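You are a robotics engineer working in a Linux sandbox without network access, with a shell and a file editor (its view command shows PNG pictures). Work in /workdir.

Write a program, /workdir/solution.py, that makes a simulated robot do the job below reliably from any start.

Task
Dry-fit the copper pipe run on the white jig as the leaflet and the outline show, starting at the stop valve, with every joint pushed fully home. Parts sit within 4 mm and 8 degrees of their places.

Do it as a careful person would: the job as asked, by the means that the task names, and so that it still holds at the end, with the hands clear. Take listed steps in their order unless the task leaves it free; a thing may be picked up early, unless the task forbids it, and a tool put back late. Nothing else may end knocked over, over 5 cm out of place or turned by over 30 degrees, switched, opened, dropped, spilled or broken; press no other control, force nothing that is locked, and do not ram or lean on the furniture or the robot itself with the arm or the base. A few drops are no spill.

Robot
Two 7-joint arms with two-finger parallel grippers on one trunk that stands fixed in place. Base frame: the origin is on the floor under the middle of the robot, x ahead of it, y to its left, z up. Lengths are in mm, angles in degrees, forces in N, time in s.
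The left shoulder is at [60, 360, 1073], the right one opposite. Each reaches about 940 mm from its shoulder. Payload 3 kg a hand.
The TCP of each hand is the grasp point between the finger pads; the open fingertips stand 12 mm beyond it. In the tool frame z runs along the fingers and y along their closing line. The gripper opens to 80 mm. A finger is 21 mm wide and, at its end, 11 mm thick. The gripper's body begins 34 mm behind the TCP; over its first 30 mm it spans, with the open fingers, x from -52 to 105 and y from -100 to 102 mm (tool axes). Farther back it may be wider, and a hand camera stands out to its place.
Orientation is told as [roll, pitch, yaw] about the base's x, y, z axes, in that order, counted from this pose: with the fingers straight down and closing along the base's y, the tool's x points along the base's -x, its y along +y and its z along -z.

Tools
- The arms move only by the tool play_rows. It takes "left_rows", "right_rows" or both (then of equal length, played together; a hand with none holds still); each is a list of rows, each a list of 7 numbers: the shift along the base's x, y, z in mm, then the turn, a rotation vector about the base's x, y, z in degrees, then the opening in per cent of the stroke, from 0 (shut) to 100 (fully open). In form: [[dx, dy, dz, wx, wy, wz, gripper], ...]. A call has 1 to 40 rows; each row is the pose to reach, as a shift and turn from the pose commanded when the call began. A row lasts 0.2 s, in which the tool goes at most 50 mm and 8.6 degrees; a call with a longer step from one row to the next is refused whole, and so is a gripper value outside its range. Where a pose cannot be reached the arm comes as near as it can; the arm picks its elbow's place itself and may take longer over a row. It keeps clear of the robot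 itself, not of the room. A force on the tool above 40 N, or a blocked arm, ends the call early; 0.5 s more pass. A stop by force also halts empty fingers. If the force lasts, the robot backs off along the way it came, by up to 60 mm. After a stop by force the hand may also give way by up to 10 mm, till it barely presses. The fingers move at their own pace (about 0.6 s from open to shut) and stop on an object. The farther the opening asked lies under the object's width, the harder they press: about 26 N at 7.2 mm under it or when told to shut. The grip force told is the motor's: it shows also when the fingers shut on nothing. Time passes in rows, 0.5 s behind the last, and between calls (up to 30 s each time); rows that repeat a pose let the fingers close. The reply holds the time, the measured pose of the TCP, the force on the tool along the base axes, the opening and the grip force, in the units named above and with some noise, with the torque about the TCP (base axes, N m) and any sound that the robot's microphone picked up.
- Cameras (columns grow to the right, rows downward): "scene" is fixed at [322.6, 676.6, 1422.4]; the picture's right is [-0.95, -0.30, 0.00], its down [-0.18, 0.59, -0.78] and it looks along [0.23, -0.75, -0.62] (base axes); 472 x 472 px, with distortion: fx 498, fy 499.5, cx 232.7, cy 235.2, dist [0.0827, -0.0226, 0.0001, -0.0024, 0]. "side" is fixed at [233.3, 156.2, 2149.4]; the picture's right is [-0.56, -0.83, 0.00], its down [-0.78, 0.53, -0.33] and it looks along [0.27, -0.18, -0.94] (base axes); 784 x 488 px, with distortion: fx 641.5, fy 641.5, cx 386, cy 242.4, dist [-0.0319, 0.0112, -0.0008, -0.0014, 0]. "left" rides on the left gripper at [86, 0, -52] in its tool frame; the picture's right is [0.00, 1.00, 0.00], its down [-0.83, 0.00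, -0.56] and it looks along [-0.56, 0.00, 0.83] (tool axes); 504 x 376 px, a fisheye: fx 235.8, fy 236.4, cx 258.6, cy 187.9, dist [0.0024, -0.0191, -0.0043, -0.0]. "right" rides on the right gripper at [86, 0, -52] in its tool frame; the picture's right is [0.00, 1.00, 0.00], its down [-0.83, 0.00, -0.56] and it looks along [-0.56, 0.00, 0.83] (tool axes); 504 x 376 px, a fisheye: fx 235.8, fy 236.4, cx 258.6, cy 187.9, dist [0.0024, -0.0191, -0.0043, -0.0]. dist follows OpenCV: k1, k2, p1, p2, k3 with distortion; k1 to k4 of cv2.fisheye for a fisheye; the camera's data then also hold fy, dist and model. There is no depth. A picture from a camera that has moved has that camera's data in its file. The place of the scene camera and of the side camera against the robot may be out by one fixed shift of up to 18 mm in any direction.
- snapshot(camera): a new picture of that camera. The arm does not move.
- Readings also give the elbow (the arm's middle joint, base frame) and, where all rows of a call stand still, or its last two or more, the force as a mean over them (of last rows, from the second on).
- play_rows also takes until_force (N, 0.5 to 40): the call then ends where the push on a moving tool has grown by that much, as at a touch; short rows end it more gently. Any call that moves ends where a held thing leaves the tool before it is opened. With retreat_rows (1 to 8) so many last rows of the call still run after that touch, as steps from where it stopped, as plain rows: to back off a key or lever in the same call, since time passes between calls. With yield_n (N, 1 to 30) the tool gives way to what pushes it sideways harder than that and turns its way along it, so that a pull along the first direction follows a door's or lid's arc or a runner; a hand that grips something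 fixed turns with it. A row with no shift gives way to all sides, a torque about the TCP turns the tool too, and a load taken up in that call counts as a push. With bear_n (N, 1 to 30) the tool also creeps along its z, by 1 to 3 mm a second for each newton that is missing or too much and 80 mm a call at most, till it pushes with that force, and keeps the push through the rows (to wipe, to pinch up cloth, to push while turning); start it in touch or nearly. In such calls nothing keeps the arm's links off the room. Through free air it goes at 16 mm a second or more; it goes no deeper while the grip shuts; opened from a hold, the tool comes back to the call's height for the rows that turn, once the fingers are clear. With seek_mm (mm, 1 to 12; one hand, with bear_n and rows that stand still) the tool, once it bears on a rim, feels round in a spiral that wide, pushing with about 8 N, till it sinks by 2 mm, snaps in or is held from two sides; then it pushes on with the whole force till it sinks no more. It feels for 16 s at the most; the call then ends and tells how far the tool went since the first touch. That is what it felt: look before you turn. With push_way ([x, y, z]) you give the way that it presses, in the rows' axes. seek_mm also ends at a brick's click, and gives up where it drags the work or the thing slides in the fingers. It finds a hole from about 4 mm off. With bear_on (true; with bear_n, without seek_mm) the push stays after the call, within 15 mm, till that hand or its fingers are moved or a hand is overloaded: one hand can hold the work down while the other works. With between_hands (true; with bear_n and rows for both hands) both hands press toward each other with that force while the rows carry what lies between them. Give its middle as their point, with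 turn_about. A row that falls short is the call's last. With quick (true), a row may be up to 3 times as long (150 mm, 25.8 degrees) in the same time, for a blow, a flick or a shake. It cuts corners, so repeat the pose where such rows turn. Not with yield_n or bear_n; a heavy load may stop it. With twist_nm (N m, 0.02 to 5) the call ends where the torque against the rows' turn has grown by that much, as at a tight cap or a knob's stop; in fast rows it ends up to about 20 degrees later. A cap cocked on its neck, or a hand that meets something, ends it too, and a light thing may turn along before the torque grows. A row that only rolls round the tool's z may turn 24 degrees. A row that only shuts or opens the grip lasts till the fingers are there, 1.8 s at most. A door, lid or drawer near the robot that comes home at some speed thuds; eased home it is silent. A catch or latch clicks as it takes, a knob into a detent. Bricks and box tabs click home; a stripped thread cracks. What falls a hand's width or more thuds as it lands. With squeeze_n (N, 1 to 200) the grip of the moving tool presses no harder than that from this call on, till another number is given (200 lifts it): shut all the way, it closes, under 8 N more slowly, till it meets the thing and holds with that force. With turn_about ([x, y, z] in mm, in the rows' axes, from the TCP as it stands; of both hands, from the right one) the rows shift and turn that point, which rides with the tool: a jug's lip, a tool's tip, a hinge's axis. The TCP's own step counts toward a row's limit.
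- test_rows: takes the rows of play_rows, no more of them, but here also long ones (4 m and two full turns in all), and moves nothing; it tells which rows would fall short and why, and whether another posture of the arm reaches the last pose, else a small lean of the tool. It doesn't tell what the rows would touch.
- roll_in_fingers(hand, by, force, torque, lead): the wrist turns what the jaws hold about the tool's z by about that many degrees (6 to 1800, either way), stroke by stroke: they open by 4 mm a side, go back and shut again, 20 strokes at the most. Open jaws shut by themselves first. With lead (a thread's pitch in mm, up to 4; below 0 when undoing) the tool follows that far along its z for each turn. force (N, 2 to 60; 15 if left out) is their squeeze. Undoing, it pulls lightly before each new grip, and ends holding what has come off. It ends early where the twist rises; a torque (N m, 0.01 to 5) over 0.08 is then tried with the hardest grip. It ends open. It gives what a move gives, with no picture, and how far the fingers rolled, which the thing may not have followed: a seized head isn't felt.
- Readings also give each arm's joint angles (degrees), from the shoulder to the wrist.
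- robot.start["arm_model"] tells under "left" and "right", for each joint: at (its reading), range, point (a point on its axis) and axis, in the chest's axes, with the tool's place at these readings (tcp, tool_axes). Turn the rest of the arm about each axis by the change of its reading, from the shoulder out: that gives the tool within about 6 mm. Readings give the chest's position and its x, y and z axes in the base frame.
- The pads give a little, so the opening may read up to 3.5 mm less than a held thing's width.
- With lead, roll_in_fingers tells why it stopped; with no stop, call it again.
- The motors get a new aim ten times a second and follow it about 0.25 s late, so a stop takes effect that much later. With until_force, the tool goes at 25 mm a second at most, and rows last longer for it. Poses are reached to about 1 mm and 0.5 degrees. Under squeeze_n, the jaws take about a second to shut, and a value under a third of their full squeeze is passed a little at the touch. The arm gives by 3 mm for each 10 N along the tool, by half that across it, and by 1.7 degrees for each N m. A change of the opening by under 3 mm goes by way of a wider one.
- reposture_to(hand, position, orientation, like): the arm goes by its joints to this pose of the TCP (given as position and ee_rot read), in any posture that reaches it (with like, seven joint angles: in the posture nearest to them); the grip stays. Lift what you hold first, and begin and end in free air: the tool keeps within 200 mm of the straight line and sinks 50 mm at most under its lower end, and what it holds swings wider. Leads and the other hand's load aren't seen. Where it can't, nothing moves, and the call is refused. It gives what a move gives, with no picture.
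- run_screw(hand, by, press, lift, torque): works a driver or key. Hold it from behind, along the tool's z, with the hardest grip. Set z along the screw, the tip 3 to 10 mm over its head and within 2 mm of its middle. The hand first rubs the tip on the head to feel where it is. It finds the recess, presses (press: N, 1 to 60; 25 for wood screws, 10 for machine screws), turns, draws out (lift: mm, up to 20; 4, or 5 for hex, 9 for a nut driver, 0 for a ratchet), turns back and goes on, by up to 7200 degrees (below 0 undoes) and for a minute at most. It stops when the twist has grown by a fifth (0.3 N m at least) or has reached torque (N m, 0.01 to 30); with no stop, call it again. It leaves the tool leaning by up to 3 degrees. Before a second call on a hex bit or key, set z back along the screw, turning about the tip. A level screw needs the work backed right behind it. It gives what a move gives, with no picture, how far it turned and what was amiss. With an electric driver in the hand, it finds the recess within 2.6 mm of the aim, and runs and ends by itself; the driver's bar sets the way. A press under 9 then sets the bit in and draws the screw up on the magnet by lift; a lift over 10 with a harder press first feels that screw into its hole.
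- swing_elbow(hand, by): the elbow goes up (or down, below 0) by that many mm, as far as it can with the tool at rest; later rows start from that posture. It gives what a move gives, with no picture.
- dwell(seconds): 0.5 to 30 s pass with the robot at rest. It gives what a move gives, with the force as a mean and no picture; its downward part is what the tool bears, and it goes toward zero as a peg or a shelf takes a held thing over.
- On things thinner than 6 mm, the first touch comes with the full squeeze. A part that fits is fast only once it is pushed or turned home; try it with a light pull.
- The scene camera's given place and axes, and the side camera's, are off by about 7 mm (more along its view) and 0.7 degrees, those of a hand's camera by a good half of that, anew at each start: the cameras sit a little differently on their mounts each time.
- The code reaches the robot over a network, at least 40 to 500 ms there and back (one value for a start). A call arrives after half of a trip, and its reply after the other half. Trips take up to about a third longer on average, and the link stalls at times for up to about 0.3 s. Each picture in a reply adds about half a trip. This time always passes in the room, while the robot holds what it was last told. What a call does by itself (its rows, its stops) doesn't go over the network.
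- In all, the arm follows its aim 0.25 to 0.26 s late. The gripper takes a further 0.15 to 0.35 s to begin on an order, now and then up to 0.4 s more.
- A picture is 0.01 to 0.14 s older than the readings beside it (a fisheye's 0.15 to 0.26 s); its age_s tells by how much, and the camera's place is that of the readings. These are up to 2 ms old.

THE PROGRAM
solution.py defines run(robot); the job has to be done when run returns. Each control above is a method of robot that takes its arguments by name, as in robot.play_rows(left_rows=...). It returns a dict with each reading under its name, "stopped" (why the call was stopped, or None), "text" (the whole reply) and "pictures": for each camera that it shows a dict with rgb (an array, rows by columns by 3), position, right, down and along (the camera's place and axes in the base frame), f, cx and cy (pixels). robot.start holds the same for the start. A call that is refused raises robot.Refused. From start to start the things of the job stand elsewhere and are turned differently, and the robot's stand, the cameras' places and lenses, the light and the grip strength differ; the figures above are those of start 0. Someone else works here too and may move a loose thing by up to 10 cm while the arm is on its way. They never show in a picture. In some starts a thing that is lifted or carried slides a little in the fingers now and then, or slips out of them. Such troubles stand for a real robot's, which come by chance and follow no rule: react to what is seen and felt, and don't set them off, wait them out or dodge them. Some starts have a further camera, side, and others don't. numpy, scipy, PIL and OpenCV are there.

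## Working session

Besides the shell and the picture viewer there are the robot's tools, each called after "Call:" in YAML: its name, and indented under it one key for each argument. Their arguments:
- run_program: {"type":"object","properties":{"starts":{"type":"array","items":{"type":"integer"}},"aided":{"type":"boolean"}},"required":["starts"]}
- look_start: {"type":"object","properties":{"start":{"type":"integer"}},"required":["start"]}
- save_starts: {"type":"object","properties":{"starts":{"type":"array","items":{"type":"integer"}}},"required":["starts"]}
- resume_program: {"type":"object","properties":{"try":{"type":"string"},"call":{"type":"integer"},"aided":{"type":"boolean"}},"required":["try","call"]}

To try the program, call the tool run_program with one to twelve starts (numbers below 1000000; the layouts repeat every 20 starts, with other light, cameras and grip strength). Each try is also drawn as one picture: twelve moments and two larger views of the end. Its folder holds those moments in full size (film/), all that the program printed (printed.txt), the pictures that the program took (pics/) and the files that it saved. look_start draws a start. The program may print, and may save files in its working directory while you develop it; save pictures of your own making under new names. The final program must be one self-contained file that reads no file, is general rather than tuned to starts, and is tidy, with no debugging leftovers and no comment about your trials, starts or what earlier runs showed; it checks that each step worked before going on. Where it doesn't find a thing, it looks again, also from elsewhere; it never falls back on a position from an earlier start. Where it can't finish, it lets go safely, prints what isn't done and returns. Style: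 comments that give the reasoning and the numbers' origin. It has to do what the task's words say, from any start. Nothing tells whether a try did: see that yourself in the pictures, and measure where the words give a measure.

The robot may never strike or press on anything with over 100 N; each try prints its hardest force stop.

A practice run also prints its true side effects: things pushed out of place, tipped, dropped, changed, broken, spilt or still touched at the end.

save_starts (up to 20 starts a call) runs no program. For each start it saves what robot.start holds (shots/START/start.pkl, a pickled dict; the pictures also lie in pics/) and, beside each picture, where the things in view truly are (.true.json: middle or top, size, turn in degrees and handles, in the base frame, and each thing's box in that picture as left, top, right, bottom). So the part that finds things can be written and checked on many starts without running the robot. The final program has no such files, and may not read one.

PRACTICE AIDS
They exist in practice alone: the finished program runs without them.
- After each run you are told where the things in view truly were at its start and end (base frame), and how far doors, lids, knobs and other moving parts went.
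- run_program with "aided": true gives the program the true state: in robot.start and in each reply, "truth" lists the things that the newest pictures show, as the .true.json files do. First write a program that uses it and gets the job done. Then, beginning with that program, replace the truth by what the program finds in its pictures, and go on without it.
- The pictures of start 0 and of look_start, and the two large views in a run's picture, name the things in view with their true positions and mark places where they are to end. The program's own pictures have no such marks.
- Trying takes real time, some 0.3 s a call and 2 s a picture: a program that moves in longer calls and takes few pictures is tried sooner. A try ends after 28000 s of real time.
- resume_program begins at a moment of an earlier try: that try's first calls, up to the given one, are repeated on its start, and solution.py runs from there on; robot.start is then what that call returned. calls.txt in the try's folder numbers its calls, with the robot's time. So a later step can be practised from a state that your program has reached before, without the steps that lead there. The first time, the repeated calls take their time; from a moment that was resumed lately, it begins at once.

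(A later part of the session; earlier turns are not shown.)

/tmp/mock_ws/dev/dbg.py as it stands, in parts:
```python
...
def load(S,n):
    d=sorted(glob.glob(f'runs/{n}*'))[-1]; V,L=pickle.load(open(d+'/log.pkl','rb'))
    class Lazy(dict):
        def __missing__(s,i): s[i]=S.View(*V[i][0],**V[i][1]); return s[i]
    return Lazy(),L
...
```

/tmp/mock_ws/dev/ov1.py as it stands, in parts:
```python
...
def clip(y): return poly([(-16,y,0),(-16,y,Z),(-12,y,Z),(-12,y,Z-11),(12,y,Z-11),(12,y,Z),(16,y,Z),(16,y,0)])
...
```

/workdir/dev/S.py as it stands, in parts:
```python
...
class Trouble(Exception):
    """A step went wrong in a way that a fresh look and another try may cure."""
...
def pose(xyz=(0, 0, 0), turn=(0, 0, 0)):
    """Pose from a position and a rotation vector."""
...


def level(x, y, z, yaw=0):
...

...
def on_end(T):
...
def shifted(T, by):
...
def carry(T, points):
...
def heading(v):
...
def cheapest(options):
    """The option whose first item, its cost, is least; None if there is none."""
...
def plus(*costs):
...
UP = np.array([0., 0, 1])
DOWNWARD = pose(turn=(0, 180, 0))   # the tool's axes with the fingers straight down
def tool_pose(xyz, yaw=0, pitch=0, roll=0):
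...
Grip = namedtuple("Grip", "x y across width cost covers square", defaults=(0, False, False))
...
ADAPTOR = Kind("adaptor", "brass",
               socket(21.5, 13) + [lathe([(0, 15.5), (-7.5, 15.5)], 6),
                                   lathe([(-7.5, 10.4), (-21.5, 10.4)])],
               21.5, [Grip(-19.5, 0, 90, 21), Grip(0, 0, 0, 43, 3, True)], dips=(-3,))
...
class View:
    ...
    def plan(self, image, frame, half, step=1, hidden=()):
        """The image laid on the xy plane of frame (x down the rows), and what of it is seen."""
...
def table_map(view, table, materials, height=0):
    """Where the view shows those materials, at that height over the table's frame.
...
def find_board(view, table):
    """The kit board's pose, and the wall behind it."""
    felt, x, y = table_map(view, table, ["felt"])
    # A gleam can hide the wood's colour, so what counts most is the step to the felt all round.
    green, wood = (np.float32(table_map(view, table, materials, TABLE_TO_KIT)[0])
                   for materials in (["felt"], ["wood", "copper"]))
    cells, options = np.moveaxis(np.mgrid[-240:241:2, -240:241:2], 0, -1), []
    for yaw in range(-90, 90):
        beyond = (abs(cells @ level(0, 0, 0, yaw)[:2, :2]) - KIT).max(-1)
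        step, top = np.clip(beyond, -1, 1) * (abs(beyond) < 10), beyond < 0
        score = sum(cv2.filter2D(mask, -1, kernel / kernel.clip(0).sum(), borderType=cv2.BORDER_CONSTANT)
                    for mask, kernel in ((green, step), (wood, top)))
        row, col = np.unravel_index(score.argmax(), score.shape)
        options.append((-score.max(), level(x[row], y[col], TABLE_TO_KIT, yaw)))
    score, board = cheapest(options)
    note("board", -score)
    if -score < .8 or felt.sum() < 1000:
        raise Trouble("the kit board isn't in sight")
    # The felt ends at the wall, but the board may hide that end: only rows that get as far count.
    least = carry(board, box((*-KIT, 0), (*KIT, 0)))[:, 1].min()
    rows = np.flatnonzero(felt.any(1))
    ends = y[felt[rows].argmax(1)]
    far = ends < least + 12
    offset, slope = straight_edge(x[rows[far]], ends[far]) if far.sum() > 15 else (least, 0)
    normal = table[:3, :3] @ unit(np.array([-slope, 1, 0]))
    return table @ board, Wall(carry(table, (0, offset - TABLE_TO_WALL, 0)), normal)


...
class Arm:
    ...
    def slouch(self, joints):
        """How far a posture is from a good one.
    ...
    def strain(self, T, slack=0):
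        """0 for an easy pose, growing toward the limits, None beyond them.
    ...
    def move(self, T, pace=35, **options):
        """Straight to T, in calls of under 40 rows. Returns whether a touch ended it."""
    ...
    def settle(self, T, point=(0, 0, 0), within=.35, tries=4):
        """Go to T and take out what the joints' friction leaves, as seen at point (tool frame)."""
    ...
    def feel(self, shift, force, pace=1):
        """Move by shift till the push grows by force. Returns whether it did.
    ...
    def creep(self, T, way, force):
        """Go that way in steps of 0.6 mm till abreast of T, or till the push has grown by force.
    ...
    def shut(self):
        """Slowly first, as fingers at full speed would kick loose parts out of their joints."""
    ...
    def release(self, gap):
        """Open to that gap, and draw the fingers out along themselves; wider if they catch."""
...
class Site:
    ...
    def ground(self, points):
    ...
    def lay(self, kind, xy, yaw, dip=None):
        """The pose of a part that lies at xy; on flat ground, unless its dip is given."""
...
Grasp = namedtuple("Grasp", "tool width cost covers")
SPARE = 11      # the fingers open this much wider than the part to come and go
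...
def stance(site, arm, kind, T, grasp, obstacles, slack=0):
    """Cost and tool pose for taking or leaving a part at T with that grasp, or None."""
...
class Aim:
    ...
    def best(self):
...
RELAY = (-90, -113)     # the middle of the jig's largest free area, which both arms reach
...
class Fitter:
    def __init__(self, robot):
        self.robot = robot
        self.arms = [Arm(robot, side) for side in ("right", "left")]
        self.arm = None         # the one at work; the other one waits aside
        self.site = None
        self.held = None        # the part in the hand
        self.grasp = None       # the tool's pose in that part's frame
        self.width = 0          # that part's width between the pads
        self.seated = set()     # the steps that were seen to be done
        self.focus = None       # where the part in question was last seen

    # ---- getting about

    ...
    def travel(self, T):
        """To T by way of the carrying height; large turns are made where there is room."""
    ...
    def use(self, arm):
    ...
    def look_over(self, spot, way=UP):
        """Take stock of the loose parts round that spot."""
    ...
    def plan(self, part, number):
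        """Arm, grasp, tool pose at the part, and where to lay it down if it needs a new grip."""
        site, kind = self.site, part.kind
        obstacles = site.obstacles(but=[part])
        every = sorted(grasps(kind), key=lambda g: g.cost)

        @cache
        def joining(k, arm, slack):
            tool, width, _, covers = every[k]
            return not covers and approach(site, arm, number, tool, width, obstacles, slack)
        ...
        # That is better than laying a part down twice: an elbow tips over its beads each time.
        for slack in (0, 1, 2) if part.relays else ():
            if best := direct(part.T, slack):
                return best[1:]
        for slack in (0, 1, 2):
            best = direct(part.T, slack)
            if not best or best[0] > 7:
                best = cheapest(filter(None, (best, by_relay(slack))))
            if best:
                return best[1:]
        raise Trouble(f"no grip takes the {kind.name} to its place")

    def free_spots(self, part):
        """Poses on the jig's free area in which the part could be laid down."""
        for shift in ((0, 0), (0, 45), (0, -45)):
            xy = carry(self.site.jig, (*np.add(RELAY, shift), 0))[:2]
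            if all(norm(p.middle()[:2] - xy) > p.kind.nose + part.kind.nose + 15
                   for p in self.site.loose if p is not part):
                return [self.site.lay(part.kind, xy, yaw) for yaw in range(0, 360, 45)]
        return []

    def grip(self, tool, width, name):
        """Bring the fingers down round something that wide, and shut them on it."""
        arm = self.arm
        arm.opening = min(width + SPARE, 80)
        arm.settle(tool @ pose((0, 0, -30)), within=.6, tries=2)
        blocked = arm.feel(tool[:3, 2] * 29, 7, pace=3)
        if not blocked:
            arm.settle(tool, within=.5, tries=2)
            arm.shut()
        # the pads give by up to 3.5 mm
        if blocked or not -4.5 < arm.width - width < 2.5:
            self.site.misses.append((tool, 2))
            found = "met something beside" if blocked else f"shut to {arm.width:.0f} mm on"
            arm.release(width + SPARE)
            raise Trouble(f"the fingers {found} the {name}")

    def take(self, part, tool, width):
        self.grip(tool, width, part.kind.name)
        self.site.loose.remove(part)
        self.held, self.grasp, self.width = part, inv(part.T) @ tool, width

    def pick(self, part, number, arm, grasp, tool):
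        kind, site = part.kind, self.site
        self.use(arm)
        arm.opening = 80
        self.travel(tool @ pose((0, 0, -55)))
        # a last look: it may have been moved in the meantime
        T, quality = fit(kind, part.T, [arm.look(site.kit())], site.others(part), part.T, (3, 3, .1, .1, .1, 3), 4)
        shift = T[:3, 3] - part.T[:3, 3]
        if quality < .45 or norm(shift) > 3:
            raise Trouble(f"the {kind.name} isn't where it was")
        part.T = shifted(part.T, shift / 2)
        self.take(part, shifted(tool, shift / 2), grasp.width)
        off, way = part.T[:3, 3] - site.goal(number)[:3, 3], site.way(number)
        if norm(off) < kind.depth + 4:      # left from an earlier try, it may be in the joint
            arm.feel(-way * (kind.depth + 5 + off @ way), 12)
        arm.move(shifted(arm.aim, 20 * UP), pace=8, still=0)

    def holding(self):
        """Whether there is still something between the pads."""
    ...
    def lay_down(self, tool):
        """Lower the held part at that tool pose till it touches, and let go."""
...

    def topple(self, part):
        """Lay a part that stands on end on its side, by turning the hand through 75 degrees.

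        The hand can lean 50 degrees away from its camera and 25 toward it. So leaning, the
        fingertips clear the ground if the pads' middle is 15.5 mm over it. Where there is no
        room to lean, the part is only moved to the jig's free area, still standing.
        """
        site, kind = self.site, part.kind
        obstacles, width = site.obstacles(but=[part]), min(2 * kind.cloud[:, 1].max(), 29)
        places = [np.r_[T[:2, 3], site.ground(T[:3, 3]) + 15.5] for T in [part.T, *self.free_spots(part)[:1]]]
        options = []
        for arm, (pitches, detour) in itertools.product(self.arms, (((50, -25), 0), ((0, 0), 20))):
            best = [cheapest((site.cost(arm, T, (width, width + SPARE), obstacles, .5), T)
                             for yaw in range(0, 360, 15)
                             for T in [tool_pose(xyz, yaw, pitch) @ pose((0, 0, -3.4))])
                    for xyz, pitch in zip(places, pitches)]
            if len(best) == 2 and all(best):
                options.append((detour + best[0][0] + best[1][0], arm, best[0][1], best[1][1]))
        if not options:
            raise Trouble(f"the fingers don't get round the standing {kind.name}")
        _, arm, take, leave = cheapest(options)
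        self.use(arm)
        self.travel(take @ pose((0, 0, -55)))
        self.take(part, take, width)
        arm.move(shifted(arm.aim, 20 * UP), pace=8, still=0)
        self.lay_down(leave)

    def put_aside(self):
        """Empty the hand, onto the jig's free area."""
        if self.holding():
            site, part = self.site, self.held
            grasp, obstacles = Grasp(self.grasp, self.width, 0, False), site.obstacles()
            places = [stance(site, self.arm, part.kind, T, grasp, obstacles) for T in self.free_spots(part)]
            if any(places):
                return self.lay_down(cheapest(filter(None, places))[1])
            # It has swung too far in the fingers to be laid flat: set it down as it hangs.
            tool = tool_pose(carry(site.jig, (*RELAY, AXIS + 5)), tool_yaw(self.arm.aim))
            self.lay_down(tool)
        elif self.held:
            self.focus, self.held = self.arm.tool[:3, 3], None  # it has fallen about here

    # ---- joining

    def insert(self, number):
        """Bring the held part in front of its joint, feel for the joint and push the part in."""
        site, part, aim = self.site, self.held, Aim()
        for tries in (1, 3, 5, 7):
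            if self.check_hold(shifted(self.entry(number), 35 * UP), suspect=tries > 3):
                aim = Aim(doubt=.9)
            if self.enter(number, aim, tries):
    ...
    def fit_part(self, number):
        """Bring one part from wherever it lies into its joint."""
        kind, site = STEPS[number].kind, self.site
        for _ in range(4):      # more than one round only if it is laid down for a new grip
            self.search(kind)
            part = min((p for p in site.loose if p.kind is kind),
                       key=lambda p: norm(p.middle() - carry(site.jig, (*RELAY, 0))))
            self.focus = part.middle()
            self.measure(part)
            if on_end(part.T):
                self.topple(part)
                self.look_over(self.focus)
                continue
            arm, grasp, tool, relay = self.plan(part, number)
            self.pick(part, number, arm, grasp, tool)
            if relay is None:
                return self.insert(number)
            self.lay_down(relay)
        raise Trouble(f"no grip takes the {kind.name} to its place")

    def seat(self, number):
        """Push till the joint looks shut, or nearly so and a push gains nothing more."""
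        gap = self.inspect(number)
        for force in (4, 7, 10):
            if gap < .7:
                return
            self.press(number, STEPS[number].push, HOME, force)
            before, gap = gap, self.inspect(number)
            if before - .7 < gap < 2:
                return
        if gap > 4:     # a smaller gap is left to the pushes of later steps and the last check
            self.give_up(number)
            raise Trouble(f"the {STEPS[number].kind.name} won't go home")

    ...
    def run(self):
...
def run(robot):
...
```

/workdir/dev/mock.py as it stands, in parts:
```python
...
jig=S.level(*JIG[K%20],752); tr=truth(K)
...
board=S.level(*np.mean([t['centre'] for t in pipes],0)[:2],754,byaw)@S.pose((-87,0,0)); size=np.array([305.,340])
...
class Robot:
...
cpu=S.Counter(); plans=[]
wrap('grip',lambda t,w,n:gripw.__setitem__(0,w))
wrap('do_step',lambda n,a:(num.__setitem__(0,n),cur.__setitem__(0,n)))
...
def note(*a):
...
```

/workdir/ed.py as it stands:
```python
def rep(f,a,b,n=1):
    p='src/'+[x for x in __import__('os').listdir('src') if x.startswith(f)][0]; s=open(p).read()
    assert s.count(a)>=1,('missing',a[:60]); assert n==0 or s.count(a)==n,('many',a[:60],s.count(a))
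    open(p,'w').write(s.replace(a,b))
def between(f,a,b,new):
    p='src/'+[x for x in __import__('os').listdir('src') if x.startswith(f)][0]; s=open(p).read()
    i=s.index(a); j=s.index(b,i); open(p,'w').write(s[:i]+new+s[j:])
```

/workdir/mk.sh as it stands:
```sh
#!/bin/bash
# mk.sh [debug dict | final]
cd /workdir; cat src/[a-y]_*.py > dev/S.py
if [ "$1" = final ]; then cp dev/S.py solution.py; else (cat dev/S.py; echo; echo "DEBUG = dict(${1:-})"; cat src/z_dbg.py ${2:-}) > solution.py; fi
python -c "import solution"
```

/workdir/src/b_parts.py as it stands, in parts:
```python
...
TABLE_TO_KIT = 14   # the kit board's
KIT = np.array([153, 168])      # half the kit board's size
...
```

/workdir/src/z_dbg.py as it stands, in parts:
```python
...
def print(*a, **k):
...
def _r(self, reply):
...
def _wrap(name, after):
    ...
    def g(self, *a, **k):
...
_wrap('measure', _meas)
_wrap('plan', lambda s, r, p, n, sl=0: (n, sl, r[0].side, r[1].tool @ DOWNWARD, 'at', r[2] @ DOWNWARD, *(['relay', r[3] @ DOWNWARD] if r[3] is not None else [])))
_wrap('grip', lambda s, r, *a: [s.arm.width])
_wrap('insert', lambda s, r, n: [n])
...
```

View /workdir/v/a.png

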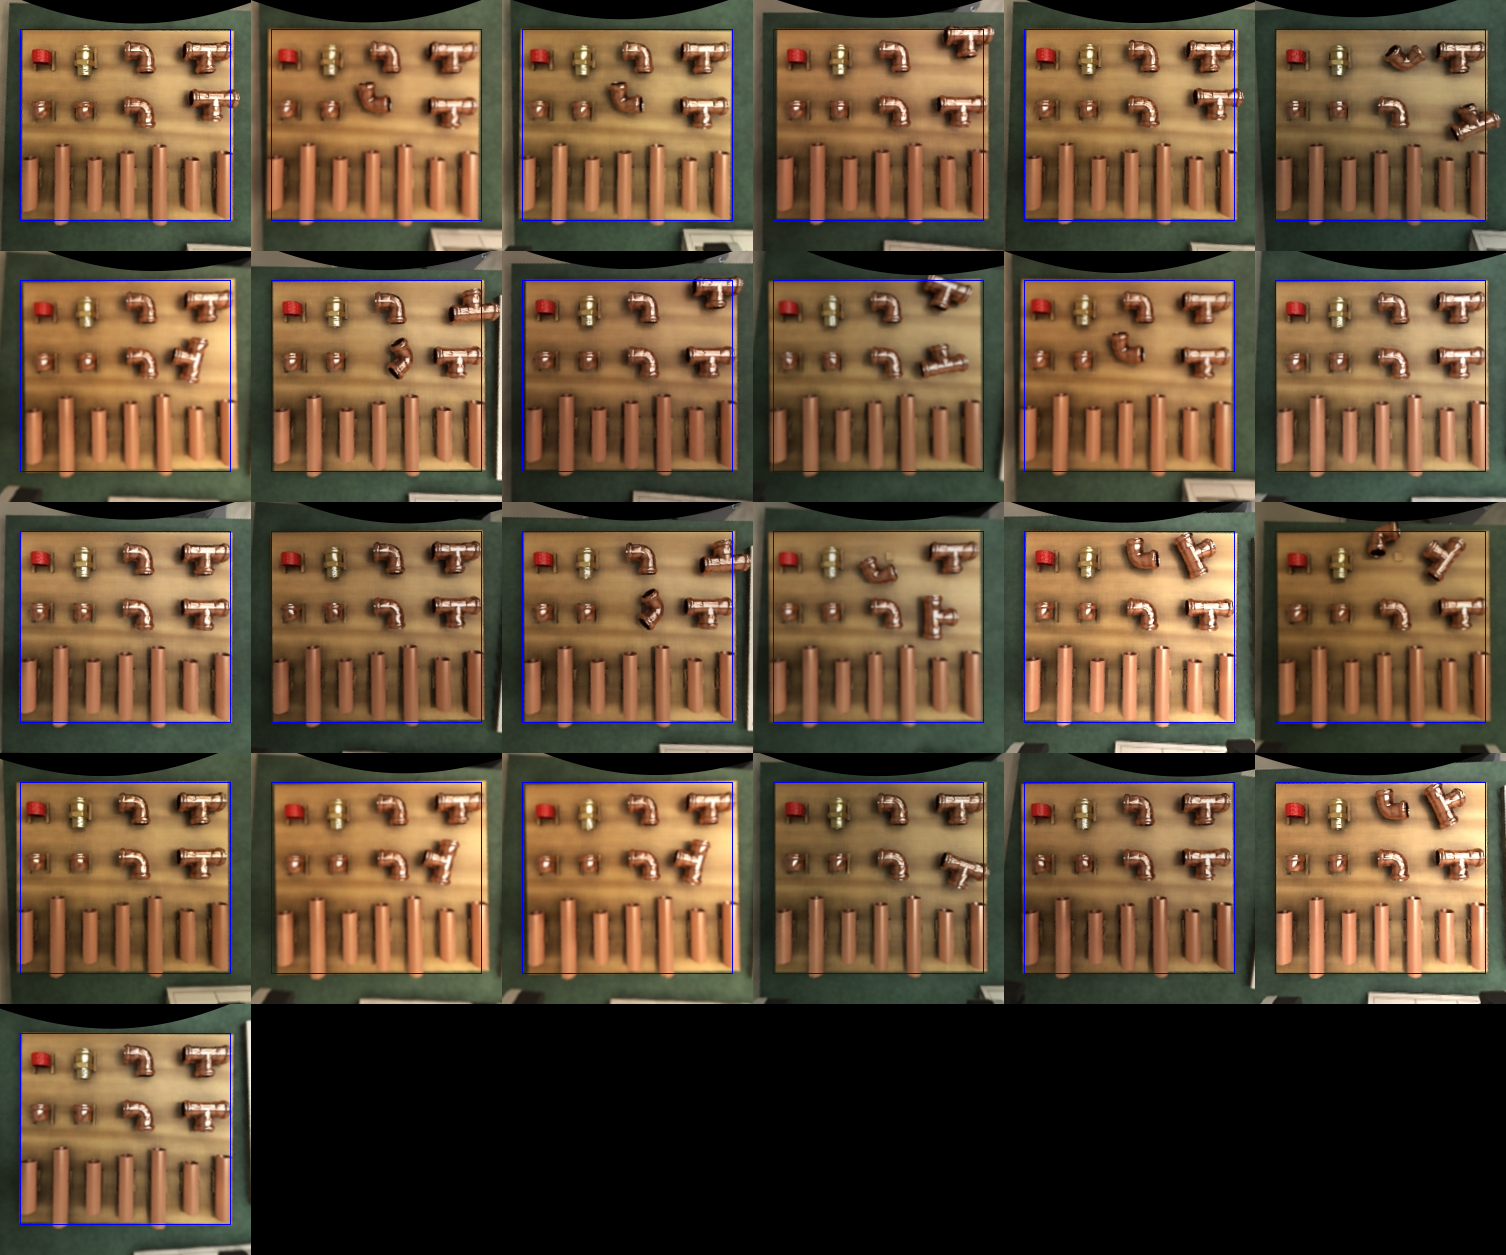

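```bash
cd /workdir; cat > /tmp/e3.py <<'EOF'
from ed import *
between('d', "    # A gleam can hide the wood's colour", "    score, board = cheapest(options)", '''    # Gleams hide some of the wood and shadows some of the felt, so the whole rim is matched at once.
    green, wood = (np.float32(table_map(view, table, materials, TABLE_TO_KIT)[0])
                   for materials in (["felt"], ["wood", "copper"]))
    cells, options = np.moveaxis(np.mgrid[-240:241:2, -240:241:2], 0, -1), []
    for yaw in range(-90, 90):
        inside = (KIT - abs(cells @ level(0, 0, 0, yaw)[:2, :2])).min(-1)
        rim = np.clip(inside, -1, 1) * (abs(inside) < 14)
        score = cv2.filter2D(wood - green, -1, rim / abs(rim).sum(), borderType=cv2.BORDER_CONSTANT)
        row, col = np.unravel_index(score.argmax(), score.shape)
        options.append((-score.max(), level(x[row], y[col], TABLE_TO_KIT, yaw)))
''')
rep('d', 'if -score < .8 or', 'if -score < .4 or')
EOF
PYTHONPATH=$PYTHONPATH:/workdir python /tmp/e3.py; ./mk.sh; python dev/b4.py runs/02[1-9]* runs/03*; grep -h -o "copper kit board middle[^;]*" /dev/null
```

```text
021_start18 [([-12.0, -482.0, 2.0], 0.7, -692), ([-12.0, -486.0, 2.0], 0.73, -696)] [-10.8 -485.8 2.0 0.0 0.0 1.8] [153.8 167.7] 2.0
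024_start2 [([6.0, -496.0, -1.0], 0.64, -693), ([8.0, -504.0, -2.0], 0.55, -695)] [9.5 -505.1 2.0 0.0 0.0 88.0] [168.2 154.5] 2.0
025_start22 [([6.0, -498.0, -1.0], 0.64, -692), ([8.0, -504.0, -2.0], 0.65, -697)] [8.9 -504.1 2.0 0.0 0.0 88.5] [169.0 154.1] 2.0
027_start0 [([-24.0, -486.0, -0.0], 0.66, -695), ([-24.0, -492.0, -0.0], 0.71, -696)] [-22.0 -492.0 2.0 0.0 0.0 90.0] [168.0 154.0] 2.0
027_start18 [([-12.0, -482.0, 2.0], 0.69, -694), ([-10.0, -486.0, 1.0], 0.72, -696)] [-9.9 -486.0 2.0 0.0 0.0 1.4] [153.7 168.5] 2.1
027_start19 [([-8.0, -484.0, -3.0], 0.72, -696), ([-8.0, -488.0, -3.0], 0.76, -698)] [-7.9 -488.4 2.0 0.0 0.0 87.1] [168.4 153.8] 1.9
027_start3 [([-18.0, -464.0, 5.0], 0.61, -689), ([-16.0, -470.0, 4.0], 0.66, -694)] [-15.2 -469.9 2.0 0.0 0.0 4.8] [155.8 169.1] 1.9
027_start8 [([-30.0, -454.0, 1.0], 0.7, -694), ([-30.0, -456.0, 1.0], 0.71, -696)] [-29.7 -455.3 2.0 0.0 0.0 1.3] [153.6 168.0] 2.0
028_start0 [([-24.0, -486.0, -0.0], 0.65, -696), ([-24.0, -492.0, -0.0], 0.7, -696)] [-22.0 -492.0 2.0 0.0 0.0 90.0] [168.0 154.0] 2.0
029_start1 [([-10.0, -478.0, 8.0], 0.66, -692), ([-8.0, -484.0, 7.0], 0.67, -696)] [-6.5 -483.3 2.0 0.0 0.0 7.5] [155.3 169.1] 2.0
029_start2 [([6.0, -498.0, -1.0], 0.61, -690), ([8.0, -504.0, -2.0], 0.56, -695)] [10.8 -504.3 2.0 0.0 0.0 88.0] [169.4 155.2] 2.0
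029_start5 [([4.0, -476.0, 3.0], 0.74, -692), ([4.0, -480.0, 3.0], 0.72, -696)] [4.7 -479.7 2.0 0.0 0.0 3.5] [153.8 167.3] 1.9
029_start6 [([-26.0, -482.0, 1.0], 0.68, -694), ([-26.0, -486.0, 1.0], 0.74, -696)] [-23.0 -486.0 2.0 0.0 0.0 90.0] [168.0 153.0] 2.1
029_start7 [([-20.0, -466.0, 6.0], 0.7, -694), ([-20.0, -470.0, 6.0], 0.74, -696)] [-18.0 -469.2 2.0 0.0 0.0 5.5] [154.5 168.9] 2.0
029_start8 [([-30.0, -452.0, 1.0], 0.69, -694), ([-30.0, -456.0, 1.0], 0.73, -696)] [-29.3 -455.7 2.0 0.0 0.0 1.1] [153.6 167.9] 2.1
031_start11 [([-22.0, -492.0, 4.0], 0.65, -692), ([-20.0, -498.0, 3.0], 0.69, -696)] [-19.5 -497.9 2.0 0.0 0.0 3.4] [154.3 169.3] 2.0
031_start13 [([-22.0, -462.0, -1.0], 0.73, -694), ([-22.0, -466.0, -2.0], 0.71, -697)] [-22.5 -495.7 2.0 0.0 0.0 88.4] [137.3 152.9] 2.0
031_start16 [([-36.0, -482.0, 2.0], 0.58, -692), ([-36.0, -488.0, 1.0], 0.71, -696)] [-35.2 -488.2 2.0 0.0 0.0 1.4] [156.9 168.7] 1.9
031_start9 [([-4.0, -494.0, -2.0], 0.65, -694), ([-4.0, -498.0, -2.0], 0.69, -696)] [-3.3 -499.0 2.0 0.0 0.0 88.5] [169.0 154.2] 2.1
034_start3 [([-18.0, -466.0, 5.0], 0.64, -689), ([-16.0, -472.0, 4.0], 0.67, -694)] [-15.2 -470.3 2.0 0.0 0.0 4.8] [155.6 168.6] 2.0
035_start3 [([-18.0, -466.0, 5.0], 0.62, -688), ([-16.0, -470.0, 4.0], 0.66, -694)] [-14.8 -470.0 2.0 0.0 0.0 4.8] [155.5 168.8] 2.0
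036_start10 [([-16.0, -484.0, 0.0], 0.7, -694), ([-16.0, -490.0, 0.0], 0.72, -697)] [-15.0 -490.0 2.0 0.0 0.0 90.0] [168.0 153.0] 1.9
036_start12 [([-14.0, -480.0, 8.0], 0.69, -692), ([-14.0, -484.0, 8.0], 0.71, -696)] [-12.8 -484.4 2.0 0.0 0.0 8.6] [154.3 169.4] 2.0
036_start13 [([-22.0, -462.0, -1.0], 0.73, -694), ([-22.0, -466.0, -2.0], 0.7, -697)] [-22.4 -520.8 2.0 0.0 0.0 87.6] [113.7 152.9] 1.9
036_start4 [([2.0, -458.0, -2.0], 0.72, -692), ([4.0, -462.0, -3.0], 0.71, -696)] [5.4 -461.8 2.0 0.0 0.0 87.1] [168.4 154.4] 2.1
```

```bash
cd /workdir; cat > /tmp/e4.py <<'EOF'
from ed import *
rep('d', 'if -score < .4 or', 'if -score < .35 or')
rep('d', '''    note("board", -score)
''', '')
rep('h', '''        self.focus = None       # where the part in question was last seen
''', '''        self.focus = None       # where the part in question was last seen
        self.baulked = 0        # how many grips in a row have failed
''')
rep('h', '''        """Arm, grasp, tool pose at the part, and where to lay it down if it needs a new grip."""''',
'''        """Arm, grasp, tool pose at the part, and where to lay it down if it needs a new grip; or None."""''')
rep('h', '''            if best:
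                return best[1:]
        raise Trouble(f"no grip takes the {kind.name} to its place")
''', '''            if best:
                return best[1:]
''')
between('h', '    def grip(self, tool, width, name):', '    def pick(self', '''    def take(self, part, tool, width, sink=0):
        """Bring the fingers down to that pose, by feel up to sink mm farther, and shut them on the part."""
        arm, down = self.arm, tool[:3, 2]
        arm.opening = min(width + SPARE, 80)
        arm.settle(shifted(tool, -30 * down), within=.6, tries=2)
        blocked = arm.feel(29 * down, 7, pace=3)
        if not blocked:
            arm.settle(tool, within=.5, tries=2)
            if sink:
                arm.creep(shifted(tool, sink * down), down, 2)
                tool = arm.tool
            arm.shut()
        # the pads give by up to 3.5 mm, and a round part is narrower above its middle
        if blocked or not (-6 if sink else -4.5) < arm.width - width < 2.5:
            self.site.misses.append((tool, 2))
            self.baulked += 1
            found = "met something beside" if blocked else f"shut to {arm.width:.0f} mm on"
            arm.release(width + SPARE)
            raise Trouble(f"the fingers {found} the {part.kind.name}")
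        self.site.loose.remove(part)
        self.held, self.grasp, self.width, self.baulked = part, inv(part.T) @ tool, width, 0

''')
rep('h', '''        part.T = shifted(part.T, shift / 2)
''', '''        if kind.is_round and kind is not ADAPTOR:   # it has no top side, so any roll is as good
            part.T = tool @ inv(grasp.tool)
        part.T = shifted(part.T, shift / 2)
''')
between('h', '    def topple(self, part):', '    # ---- joining', '''    def topple(self, part):
        """Lay a part that stands on end on its side, by turning the hand through 75 degrees.

        The hand can lean 50 degrees away from its camera and 25 toward it. So leaning, the
        fingertips clear the ground if the pads' middle is 15.5 mm over it.
        """
        site, width = self.site, min(2 * part.kind.cloud[:, 1].max(), 29)
        obstacles, options = site.obstacles(but=[part]), []
        places = [np.r_[T[:2, 3], site.ground(T[:3, 3]) + 15.5] for T in (part.T, self.free_spots(part)[0])]
        for arm in self.arms:
            take, leave = (cheapest((site.cost(arm, T, (width, width + SPARE), obstacles, .5), T)
                                    for yaw in range(0, 360, 15)
                                    for T in [tool_pose(xyz, yaw, pitch) @ pose((0, 0, -3.4))])
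                           for xyz, pitch in zip(places, (50, -25)))
            if take and leave:
                options.append((take[0] + leave[0], arm, take[1], leave[1]))
        if not options:
            return self.lift_out(part)
        _, arm, take, leave = cheapest(options)
        self.use(arm)
        self.travel(take @ pose((0, 0, -55)))
        self.take(part, take, width)
        arm.move(shifted(arm.aim, 20 * UP), pace=8, still=0)
        self.lay_down(leave)

    def lift_out(self, part):
        """Move a part to the jig's free area with the very fingertips.

        This is for a part that the fingers can't get down beside, as in the gap between the
        jig and the board. There they reach to 3 mm over a pipe's middle, where friction holds it.
        """
        site, kind, self.baulked = self.site, part.kind, 0
        if on_end(part.T):
            middle = part.T[:3, 3] + UP * (kind.nose - 9) * (kind is not ADAPTOR)
            grips = [(level(*middle, yaw), min(2 * kind.cloud[:, 1].max(), 29), 0) for yaw in range(0, 180, 30)]
        else:
            grips = [Grip(x, 0, 90, 22, abs(x) / 15) for x in (0, -15, 15)] if kind.is_pipe else kind.grips
            grips = [(part.T @ level(g.x, g.y, 0, g.across), g.width, g.cost) for g in grips]
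        obstacles, options = site.obstacles(but=[part]), []
        for arm, (frame, width, cost), side in itertools.product(self.arms, grips, (0, 180)):
            tools = [tool_pose(frame[:3, 3] + rise * UP, heading(frame[:3, 1]) + side) for rise in (18, 14, 10)]
            costs = [site.cost(arm, T, (width, width + SPARE), obstacles, 1) for T in tools]
            options.append((plus(costs[0], cost, 2 * costs.count(None)), arm, tools[0], width))
        if not cheapest(options):
            raise Trouble(f"the fingers don't get round the {kind.name}")
        _, arm, tool, width = cheapest(options)
        self.use(arm)
        self.travel(tool @ pose((0, 0, -45)))
        self.take(part, tool, width, sink=10)
        arm.move(shifted(arm.aim, 20 * UP), pace=3, still=0)
        self.put_aside()

    def put_aside(self):
        """Empty the hand, onto the jig's free area."""
        if self.holding():
            site, part = self.site, self.held
            grasp, obstacles = Grasp(self.grasp, self.width, 0, False), site.obstacles()
            spots = self.free_spots(part)
            places = [stance(site, self.arm, part.kind, T, grasp, obstacles) for T in spots]
            if any(places):
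                return self.lay_down(cheapest(filter(None, places))[1])
            # It sits too far askew in the fingers to be laid flat: set it down as it hangs.
            hanging = carry(self.arm.tool @ inv(self.grasp), part.kind.cloud)
            self.lay_down(shifted(self.arm.tool, np.r_[spots[0][:2, 3] - hanging.mean(0)[:2],
                                                       site.jig[2, 3] - hanging[:, 2].min()]))
        elif self.held:
            self.focus, self.held = self.arm.tool[:3, 3], None  # it has fallen about here

''')
between('h', '    def free_spots(self, part):', '    def take(self', '''    def free_spots(self, part):
        """Poses on the jig's free area in which the part could be laid down, clear of other parts."""
        def room(xy):
            return min([15] + [norm(p.middle()[:2] - xy) - p.kind.nose - part.kind.nose
                               for p in self.site.loose if p is not part])

        xy = max((carry(self.site.jig, (RELAY[0], RELAY[1] + y, 0))[:2] for y in (0, 45, -45)), key=room)
        return [self.site.lay(part.kind, xy, yaw) for yaw in range(0, 360, 45)]

''')
between('h', '''            if on_end(part.T):
                self.topple(part)''', '''    def seat(self''', '''            if self.baulked < 2 and on_end(part.T):
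                self.topple(part)
            elif self.baulked < 2 and (choice := self.plan(part, number)):
                arm, grasp, tool, relay = choice
                self.pick(part, number, arm, grasp, tool)
                if relay is None:
                    return self.insert(number)
                self.lay_down(relay)
                continue
            else:
                self.lift_out(part)
            self.look_over(self.focus)      # after so rough a move it may lie anyhow
        raise Trouble(f"no grip takes the {kind.name} to its place")

''')
rep('z_dbg', "_wrap('grip', lambda s, r, *a: [s.arm.width])", "_wrap('take', lambda s, r, *a: [s.arm.width, s.grasp @ DOWNWARD])\n_wrap('lift_out', lambda s, r, p: [p.T])")
rep('z_dbg', "(n, sl, r[0].side,", "['no plan'] if r is None else (n, r[0].side,")
EOF
PYTHONPATH=$PYTHONPATH:/workdir python /tmp/e4.py; ./mk.sh; sed -i "s/wrap('grip',lambda t,w,n:gripw.__setitem__(0,w))/wrap('take',lambda p,t,w:gripw.__setitem__(0,w))/" dev/mock.py
cat > dev/mk2.py <<'EOF'
import sys; sys.path.insert(0,'dev')
from mock import *
_p=Robot.play_rows; _r=Robot.reposture_to
def show(tag,a):
    if cur[0] in (15,16): print(cur[0],tag,[x.name for x in traceback.extract_stack() if x.filename.endswith('S.py')][-5:-1],np.r_[a.tool[:3,3],S.Rotation.from_matrix((a.tool@S.DOWNWARD)[:3,:3]).as_euler('xyz',degrees=True)].round().astype(int),a.joints.round().astype(int),round(a.slouch(a.joints),1),a.strain(a.tool) and round(a.strain(a.tool),1))
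def p(s,**k):
    r=_p(s,**k)
    if sys._getframe(2).f_code.co_name=='sweep': show('p',s.A['left' if 'left_rows' in k else 'right'])
    return r
def r(s,**k):
    x=_r(s,**k); show('r',s.A[k['hand']]); return x
Robot.play_rows=p; Robot.reposture_to=r
S.Fitter.look_over=lambda s,*a:sys.exit('FAILED '+' '.join(plans)); f.run()
EOF
python dev/mk2.py 11 > /tmp/mk/d11 & python dev/mk2.py 18 > /tmp/mk/d18; wait; cut -c1-190 /tmp/mk/d11 | head -90; python -c "
import pickle;s=pickle.load(open('shots/0/start.pkl','rb'));print(s['arm_model']['right']['range'])"
```

```text
15 p ['measure', 'look_at', 'travel', 'sweep'] [ 367 -224  816    0    0  120] [  53   40   10  101  -10   40 -171] 1.0 0.5
15 r ['measure', 'look_at', 'travel', 'sweep'] [ 367 -224  816    0    0  120] [  63   39   -1  101    1   40 -178] 0.1 0.5
15 p ['measure', 'look_at', 'travel', 'sweep'] [ 449 -381  816    0   30  120] [  64   62   -2   70    0   18 -177] 0.2 0.6
15 p ['measure', 'look_at', 'travel', 'sweep'] [ 367 -224  816    0    0  120] [  63   39   -1  101    1   40 -178] 0.1 0.5
15 p ['measure', 'look_at', 'travel', 'sweep'] [ 246 -273  836    0    0  120] [  73   37    0  102    0   41 -166] 0.0 0.4
15 p ['measure', 'look_at', 'travel', 'sweep'] [ 284 -404  836    0   15  120] [  76   55   -2   73   -3   37 -163] 0.2 0.3
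15 p ['use', 'park', 'travel', 'sweep'] [ 246 -273  836    0    0  120] [  73   37    1  102    0   41 -166] 0.0 0.4
15 p ['use', 'park', 'travel', 'sweep'] [ 246 -273  952    0    0    0] [112  35 -45  99  29  58  56] 4.1 0.3
15 r ['use', 'park', 'travel', 'sweep'] [ 246 -273  952    0    0    0] [106  32 -38  99  23  57  60] 3.4 0.3
15 r ['use', 'park', 'travel', 'sweep'] [ 246 -273  952    0    0    0] [ 91  28 -20 100  11  54  67] 1.7 0.3
15 r ['use', 'park', 'travel', 'sweep'] [ 246 -273  952    0    0    0] [ 75  26  -1 100   1  54  73] 0.1 0.3
15 p ['pick', 'use', 'park', 'sweep'] [292  -7 978   0   0   0] [ 66 -12  -8 147  -2  45  59] 4.5 0.0
15 r ['pick', 'use', 'park', 'sweep'] [292  -7 978   0   0   0] [ 55 -12   3 147   1  45  57] 3.6 0.0
15 r ['pick', 'use', 'park', 'sweep'] [292  -7 978   0   0   0] [ 36 -13  22 147   7  45  53] 2.8 0.0
15 p ['pick', 'use', 'park', 'sweep'] [298  27 981   0   0   0] [ 35 -17  20 151   8  46  48] 4.5 0.0
15 r ['pick', 'use', 'park', 'sweep'] [298  27 981   0   0   0] [ 20 -20  35 151  16  47  43] 3.6 0.0
15 p ['pick', 'use', 'park', 'sweep'] [309  93 987   0   0   0] [ 20 -28  28 158  17  49  34] 5.3 0.0
15 r ['pick', 'use', 'park', 'sweep'] [309  93 987   0   0   0] [  9 -32  40 157  26  52  27] 3.8 0.0
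15 p ['pick', 'use', 'park', 'sweep'] [ 390  560 1032    0    0    0] [-24 -26  -7 151  -4  55 -28] 3.6 0.0
15 r ['pick', 'use', 'park', 'sweep'] [ 390  560 1032    0    0    0] [-37 -26   5 151   3  55 -34] 0.5 0.0
15 p ['fit_part', 'pick', 'use', 'sweep'] [ 450 -360 1032    0    0    0] [-16 -26  16 150   8  55  -7] 1.5 0.0
15 p ['fit_part', 'pick', 'travel', 'sweep'] [ 428 -421  887    0    0    3] [-21  -9  13 161   4  27 -15] 5.1 0.0
15 r ['fit_part', 'pick', 'travel', 'sweep'] [ 428 -421  887    0    0    3] [-26  -9  18 161   6  27 -16] 4.6 0.0
15 r ['fit_part', 'pick', 'travel', 'sweep'] [ 428 -421  887    0    0    3] [-44 -10  38 161  14  28 -22] 3.7 0.0
15 p ['fit_part', 'pick', 'travel', 'sweep'] [ 423 -433  859    0    0    3] [-48  -4  38 162   6  22 -19] 6.3 0.0
15 p ['fit_part', 'pick', 'travel', 'sweep'] [ 419 -445  830    0    0    4] [-51   4  36 162  -8  16 -12] 10.7 0.3
15 r ['fit_part', 'pick', 'travel', 'sweep'] [ 419 -445  830    0    0    4] [-31   3  17 162  -3  16 -15] 9.3 0.3
15 r ['fit_part', 'pick', 'travel', 'sweep'] [ 419 -445  830    0    0    4] [-11   3  -2 162   1  16 -18] 8.4 0.3
15 r ['fit_part', 'pick', 'travel', 'sweep'] [ 419 -445  830    0    0    4] [  9   3 -21 162   4  16 -20] 7.7 0.3
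15 p ['fit_part', 'pick', 'travel', 'sweep'] [ 419 -455  830    0    3    4] [  8   4 -22 159   1  20 -19] 8.0 0.0
15 r ['fit_part', 'pick', 'travel', 'sweep'] [ 419 -455  830    0    3    4] [ 20   4 -33 159   4  20 -21] 7.6 0.0
15 r ['fit_part', 'pick', 'travel', 'sweep'] [ 419 -455  830    0    3    4] [ 39   6 -51 159  11  20 -26] 6.8 0.0
15 r ['fit_part', 'pick', 'travel', 'sweep'] [ 419 -455  830    0    3    4] [ 56  10 -65 159  23  22 -35] 5.8 0.0
15 p ['insert', 'check_hold', 'travel', 'sweep'] [ 416 -445  814    0    3    4] [ 49  13 -55 158  31  20 -39] 4.8 0.2
15 p ['insert', 'check_hold', 'travel', 'sweep'] [ 378 -113  819    8    0  180] [  64   10  -24  152   -5   24 -135] 2.0 0.0
15 r ['insert', 'check_hold', 'travel', 'sweep'] [ 378 -113  819    8    0  180] [  62   10  -22  152   -6   24 -134] 1.8 0.0
15 r ['insert', 'check_hold', 'travel', 'sweep'] [ 378 -113  819    8    0  180] [  42   10   -4  152  -14   24 -129] 0.8 0.0
15 p ['inspect', 'look_at', 'travel', 'sweep'] [ 400 -109  814    0    0  180] [  34   12    2  152   -1   17 -142] 0.2 0.2
15 p ['inspect', 'look_at', 'travel', 'sweep'] [402 -70 879   0   0 150] [  40    4    0  147    0   29 -110] 0.0 0.0
15 p ['inspect', 'look_at', 'travel', 'sweep'] [403 -70 879   0  15 150] [ 44   3  -3 149 -32  27 -80] 1.6 0.0
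15 p ['do_step', 'press', 'travel', 'sweep'] [402 -70 879   0   0 150] [  41    4    0  147    0   29 -110] 0.0 0.0
15 p ['do_step', 'press', 'travel', 'sweep'] [ 390 -114  816    0    0  180] [  36   10    1  154   -1   16 -143] 0.1 0.2
15 p ['do_step', 'press', 'travel', 'sweep'] [ 390 -114  816    0  -10 -180] [  30   12    6  148   10   29 -153] 0.7 0.1
16 p ['measure', 'look_at', 'travel', 'sweep'] [ 396 -114  814    0    0 -180] [  35   11    1  153   -1   16 -143] 0.1 0.2
16 p ['measure', 'look_at', 'travel', 'sweep'] [ 415 -312  839    0    0  144] [  21    0  -14  164    0   17 -136] 4.6 0.1
16 p ['measure', 'look_at', 'travel', 'sweep'] [ 418 -344  843    0    0  138] [  19   -1  -17  164   -1   18 -135] 5.8 0.0
16 p ['measure', 'look_at', 'travel', 'sweep'] [ 421 -377  847    0    0  132] [  16   -2  -19  163   -2   19 -133] 6.8 0.0
16 r ['measure', 'look_at', 'travel', 'sweep'] [ 421 -377  847    0    0  132] [   2   -2   -5  163    0   19 -134] 6.2 0.0
16 r ['measure', 'look_at', 'travel', 'sweep'] [ 421 -377  847    0    0  132] [ -17   -2   15  163    1   19 -136] 5.8 0.0
16 p ['measure', 'look_at', 'travel', 'sweep'] [ 428 -443  855    0    0  120] [ -23   -2   10  160    1   21 -133] 7.5 0.0
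16 p ['measure', 'look_at', 'travel', 'sweep'] [ 352 -445  835    0    0   60] [-27  -7  13 173   6  13 -81] 8.3 None
16 r ['measure', 'look_at', 'travel', 'sweep'] [ 352 -445  835    0    0   60] [-41  -7  30 173  15  14 -86] 7.4 None
16 r ['measure', 'look_at', 'travel', 'sweep'] [ 352 -445  835    0    0   60] [-57  -8  49 172  26  15 -93] 6.9 None
16 p ['measure', 'look_at', 'travel', 'sweep'] [ 352 -468  835    0   15   60] [-83 -13  72 169  -7  20 -65] 7.0 0.0
16 p ['fit_part', 'pick', 'travel', 'sweep'] [ 352 -445  835    0    0   60] [-54  -8  45 172  23  15 -92] 7.0 None
16 p ['fit_part', 'pick', 'travel', 'sweep'] [ 377 -445  829    0    0  -30] [-78  -4  67 168  15  14   5] 8.2 0.6
16 p ['fit_part', 'pick', 'travel', 'sweep'] [ 383 -445  828    0    0  -51] [-85  -2  72 167   8  13  31] 9.3 0.6
16 r ['fit_part', 'pick', 'travel', 'sweep'] [ 383 -445  828    0    0  -51] [-92  -3  81 167  13  13  28] 9.1 0.6
16 r ['fit_part', 'pick', 'travel', 'sweep'] [ 383 -445  828    0    0  -51] [-99  -8  93 166  31  16  15] 8.3 0.6
16 p ['fit_part', 'pick', 'travel', 'sweep'] [ 393 -445  825    0    0  -86] [-106  -14  103  163   44   19   41] 8.9 0.9
16 p ['fit_part', 'pick', 'travel', 'sweep'] [ 393 -510  825    0  -13  -86] [-117  -22  112  162   45   11   38] 9.6 1.9
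16 p ['fit_part', 'lay_down', 'travel', 'sweep'] [ 394 -445  814    0  -13  -86] [-107  -23  114  164   47   11   48] 9.9 2.1
16 p ['fit_part', 'lay_down', 'travel', 'sweep'] [ 397 -390  814    0  -12  -53] [-113  -13  125  168   38    0   28] 11.0 2.6
16 p ['fit_part', 'lay_down', 'travel', 'sweep'] [ 400 -356  814    0  -11  -33] [-123   -9  136  170   29   -4   18] 12.0 2.8
16 r ['fit_part', 'lay_down', 'travel', 'sweep'] [ 400 -356  814    0  -11  -33] [-121   -9  130  171   13   -5   30] 11.7 2.8
16 r ['fit_part', 'lay_down', 'travel', 'sweep'] [ 400 -356  814    0  -11  -33] [-120   -9  123  171   -8   -5   46] 11.1 2.8
16 r ['fit_part', 'lay_down', 'travel', 'sweep'] [ 400 -356  814    0  -11  -33] [-122   -9  120  169  -31   -4   62] 10.8 2.8
16 p ['fit_part', 'lay_down', 'travel', 'sweep'] [ 402 -323  814    0  -11  -13] [-135   -8  135  168  -36   -5   50] 12.0 3.0
16 p ['fit_part', 'lay_down', 'travel', 'sweep'] [ 403 -301  814    0  -10    0] [-150   -7  151  168  -38   -5   40] 13.4 2.9
16 p ['fit_part', 'lay_down', 'travel', 'sweep'] [ 404 -290  814    0  -10    7] [-159   -7  162  167  -38   -5   34] 15.5 2.9
16 p ['fit_part', 'lay_down', 'travel', 'sweep'] [ 405 -279  814   -1  -10   14] [-157   -7  162  167  -38   -5   29] 15.1 3.0
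16 p ['fit_part', 'lay_down', 'travel', 'sweep'] [ 405 -268  814   -2  -11   20] [-156   -8  162  166  -39   -6   25] 14.9 3.0
16 p ['fit_part', 'lay_down', 'travel', 'sweep'] [ 406 -257  814   -2  -11   27] [-156   -9  162  165  -46   -6   26] 14.8 3.1
16 p ['fit_part', 'lay_down', 'travel', 'sweep'] [ 406 -246  814   -3  -12   34] [-156  -10  162  163  -54   -7   27] 14.8 3.2
16 p ['fit_part', 'lay_down', 'travel', 'sweep'] [ 407 -235  814   -4  -12   40] [-156  -11  162  161  -62   -8   29] 14.8 3.4
  REACH 16 right ['do_step', 'fit_part', 'lay_down', 'travel', 'sweep', 'play'] [ 407. -235.  814.    0.   -9.   40.] [-156.  -11.  162.  161.  -62.   -8.   29.] 2.318981815803734
Step 16: the right arm didn't get there: out of reach.
16 p ['put_aside', 'lay_down', 'travel', 'sweep'] [ 408 -219  813   -4  -14   47] [-156  -13  162  156  -79  -10   41] 15.0 3.5
16 p ['put_aside', 'lay_down', 'travel', 'sweep'] [ 409 -204  814    0   -8   53] [-127  -27  137  137 -123  -28   89] 13.4 1.8
  REACH 16 right ['do_step', 'put_aside', 'lay_down', 'travel', 'sweep', 'play'] [ 409. -204.  814.   -3.  -11.   53.] [-127.  -27.  137.  137. -123.  -28.   89.] 2.87383036106029
Step 16: the right arm didn't get there: out of reach.
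16 p ['put_aside', 'lay_down', 'travel', 'sweep'] [ 414 -137  814    0   -6   65] [-119  -33  139  127 -128  -33   94] 14.5 1.2
16 p ['put_aside', 'lay_down', 'travel', 'sweep'] [418 -69 814   0  -5  78] [-131  -34  163  112 -156  -33  117] 18.4 0.6
16 r ['put_aside', 'lay_down', 'travel', 'sweep'] [418 -69 814   0  -5  78] [-132  -34  164  112 -156  -33  118] 18.8 0.6
16 r ['put_aside', 'lay_down', 'travel', 'sweep'] [418 -69 814   0  -5  78] [-131  -34  163  112 -155  -33  116] 18.2 0.6
16 p ['put_aside', 'lay_down', 'travel', 'sweep'] [421  -2 814  -4  -7  87] [-124  -38  163  104 -157  -33  116] 18.3 0.8
  REACH 16 right ['do_step', 'put_aside', 'lay_down', 'travel', 'sweep', 'play'] [422.  -2. 814.   0.  -4.  90.] [-124.  -38.  163.  104. -157.  -33.  116.] 0.0
Step 16: the right arm didn't get there: out of reach.
16 p ['put_aside', 'lay_down', 'travel', 'sweep'] [422  -3 814  -3  -9  78] [-122  -38  158  106 -148  -33  116] 17.1 1.0
16 r ['put_aside', 'lay_down', 'travel', 'sweep'] [422  -3 814  -3 -10  79] [-117  -39  150  109 -136  -33  105] 15.4 1.3
[[-164.0, 164.0], [-99.0, 99.0], [-164.0, 164.0], [6.0, 174.0], [-164.0, 164.0], [-33.0, 179.0], [-209.0, 119.0]]
```

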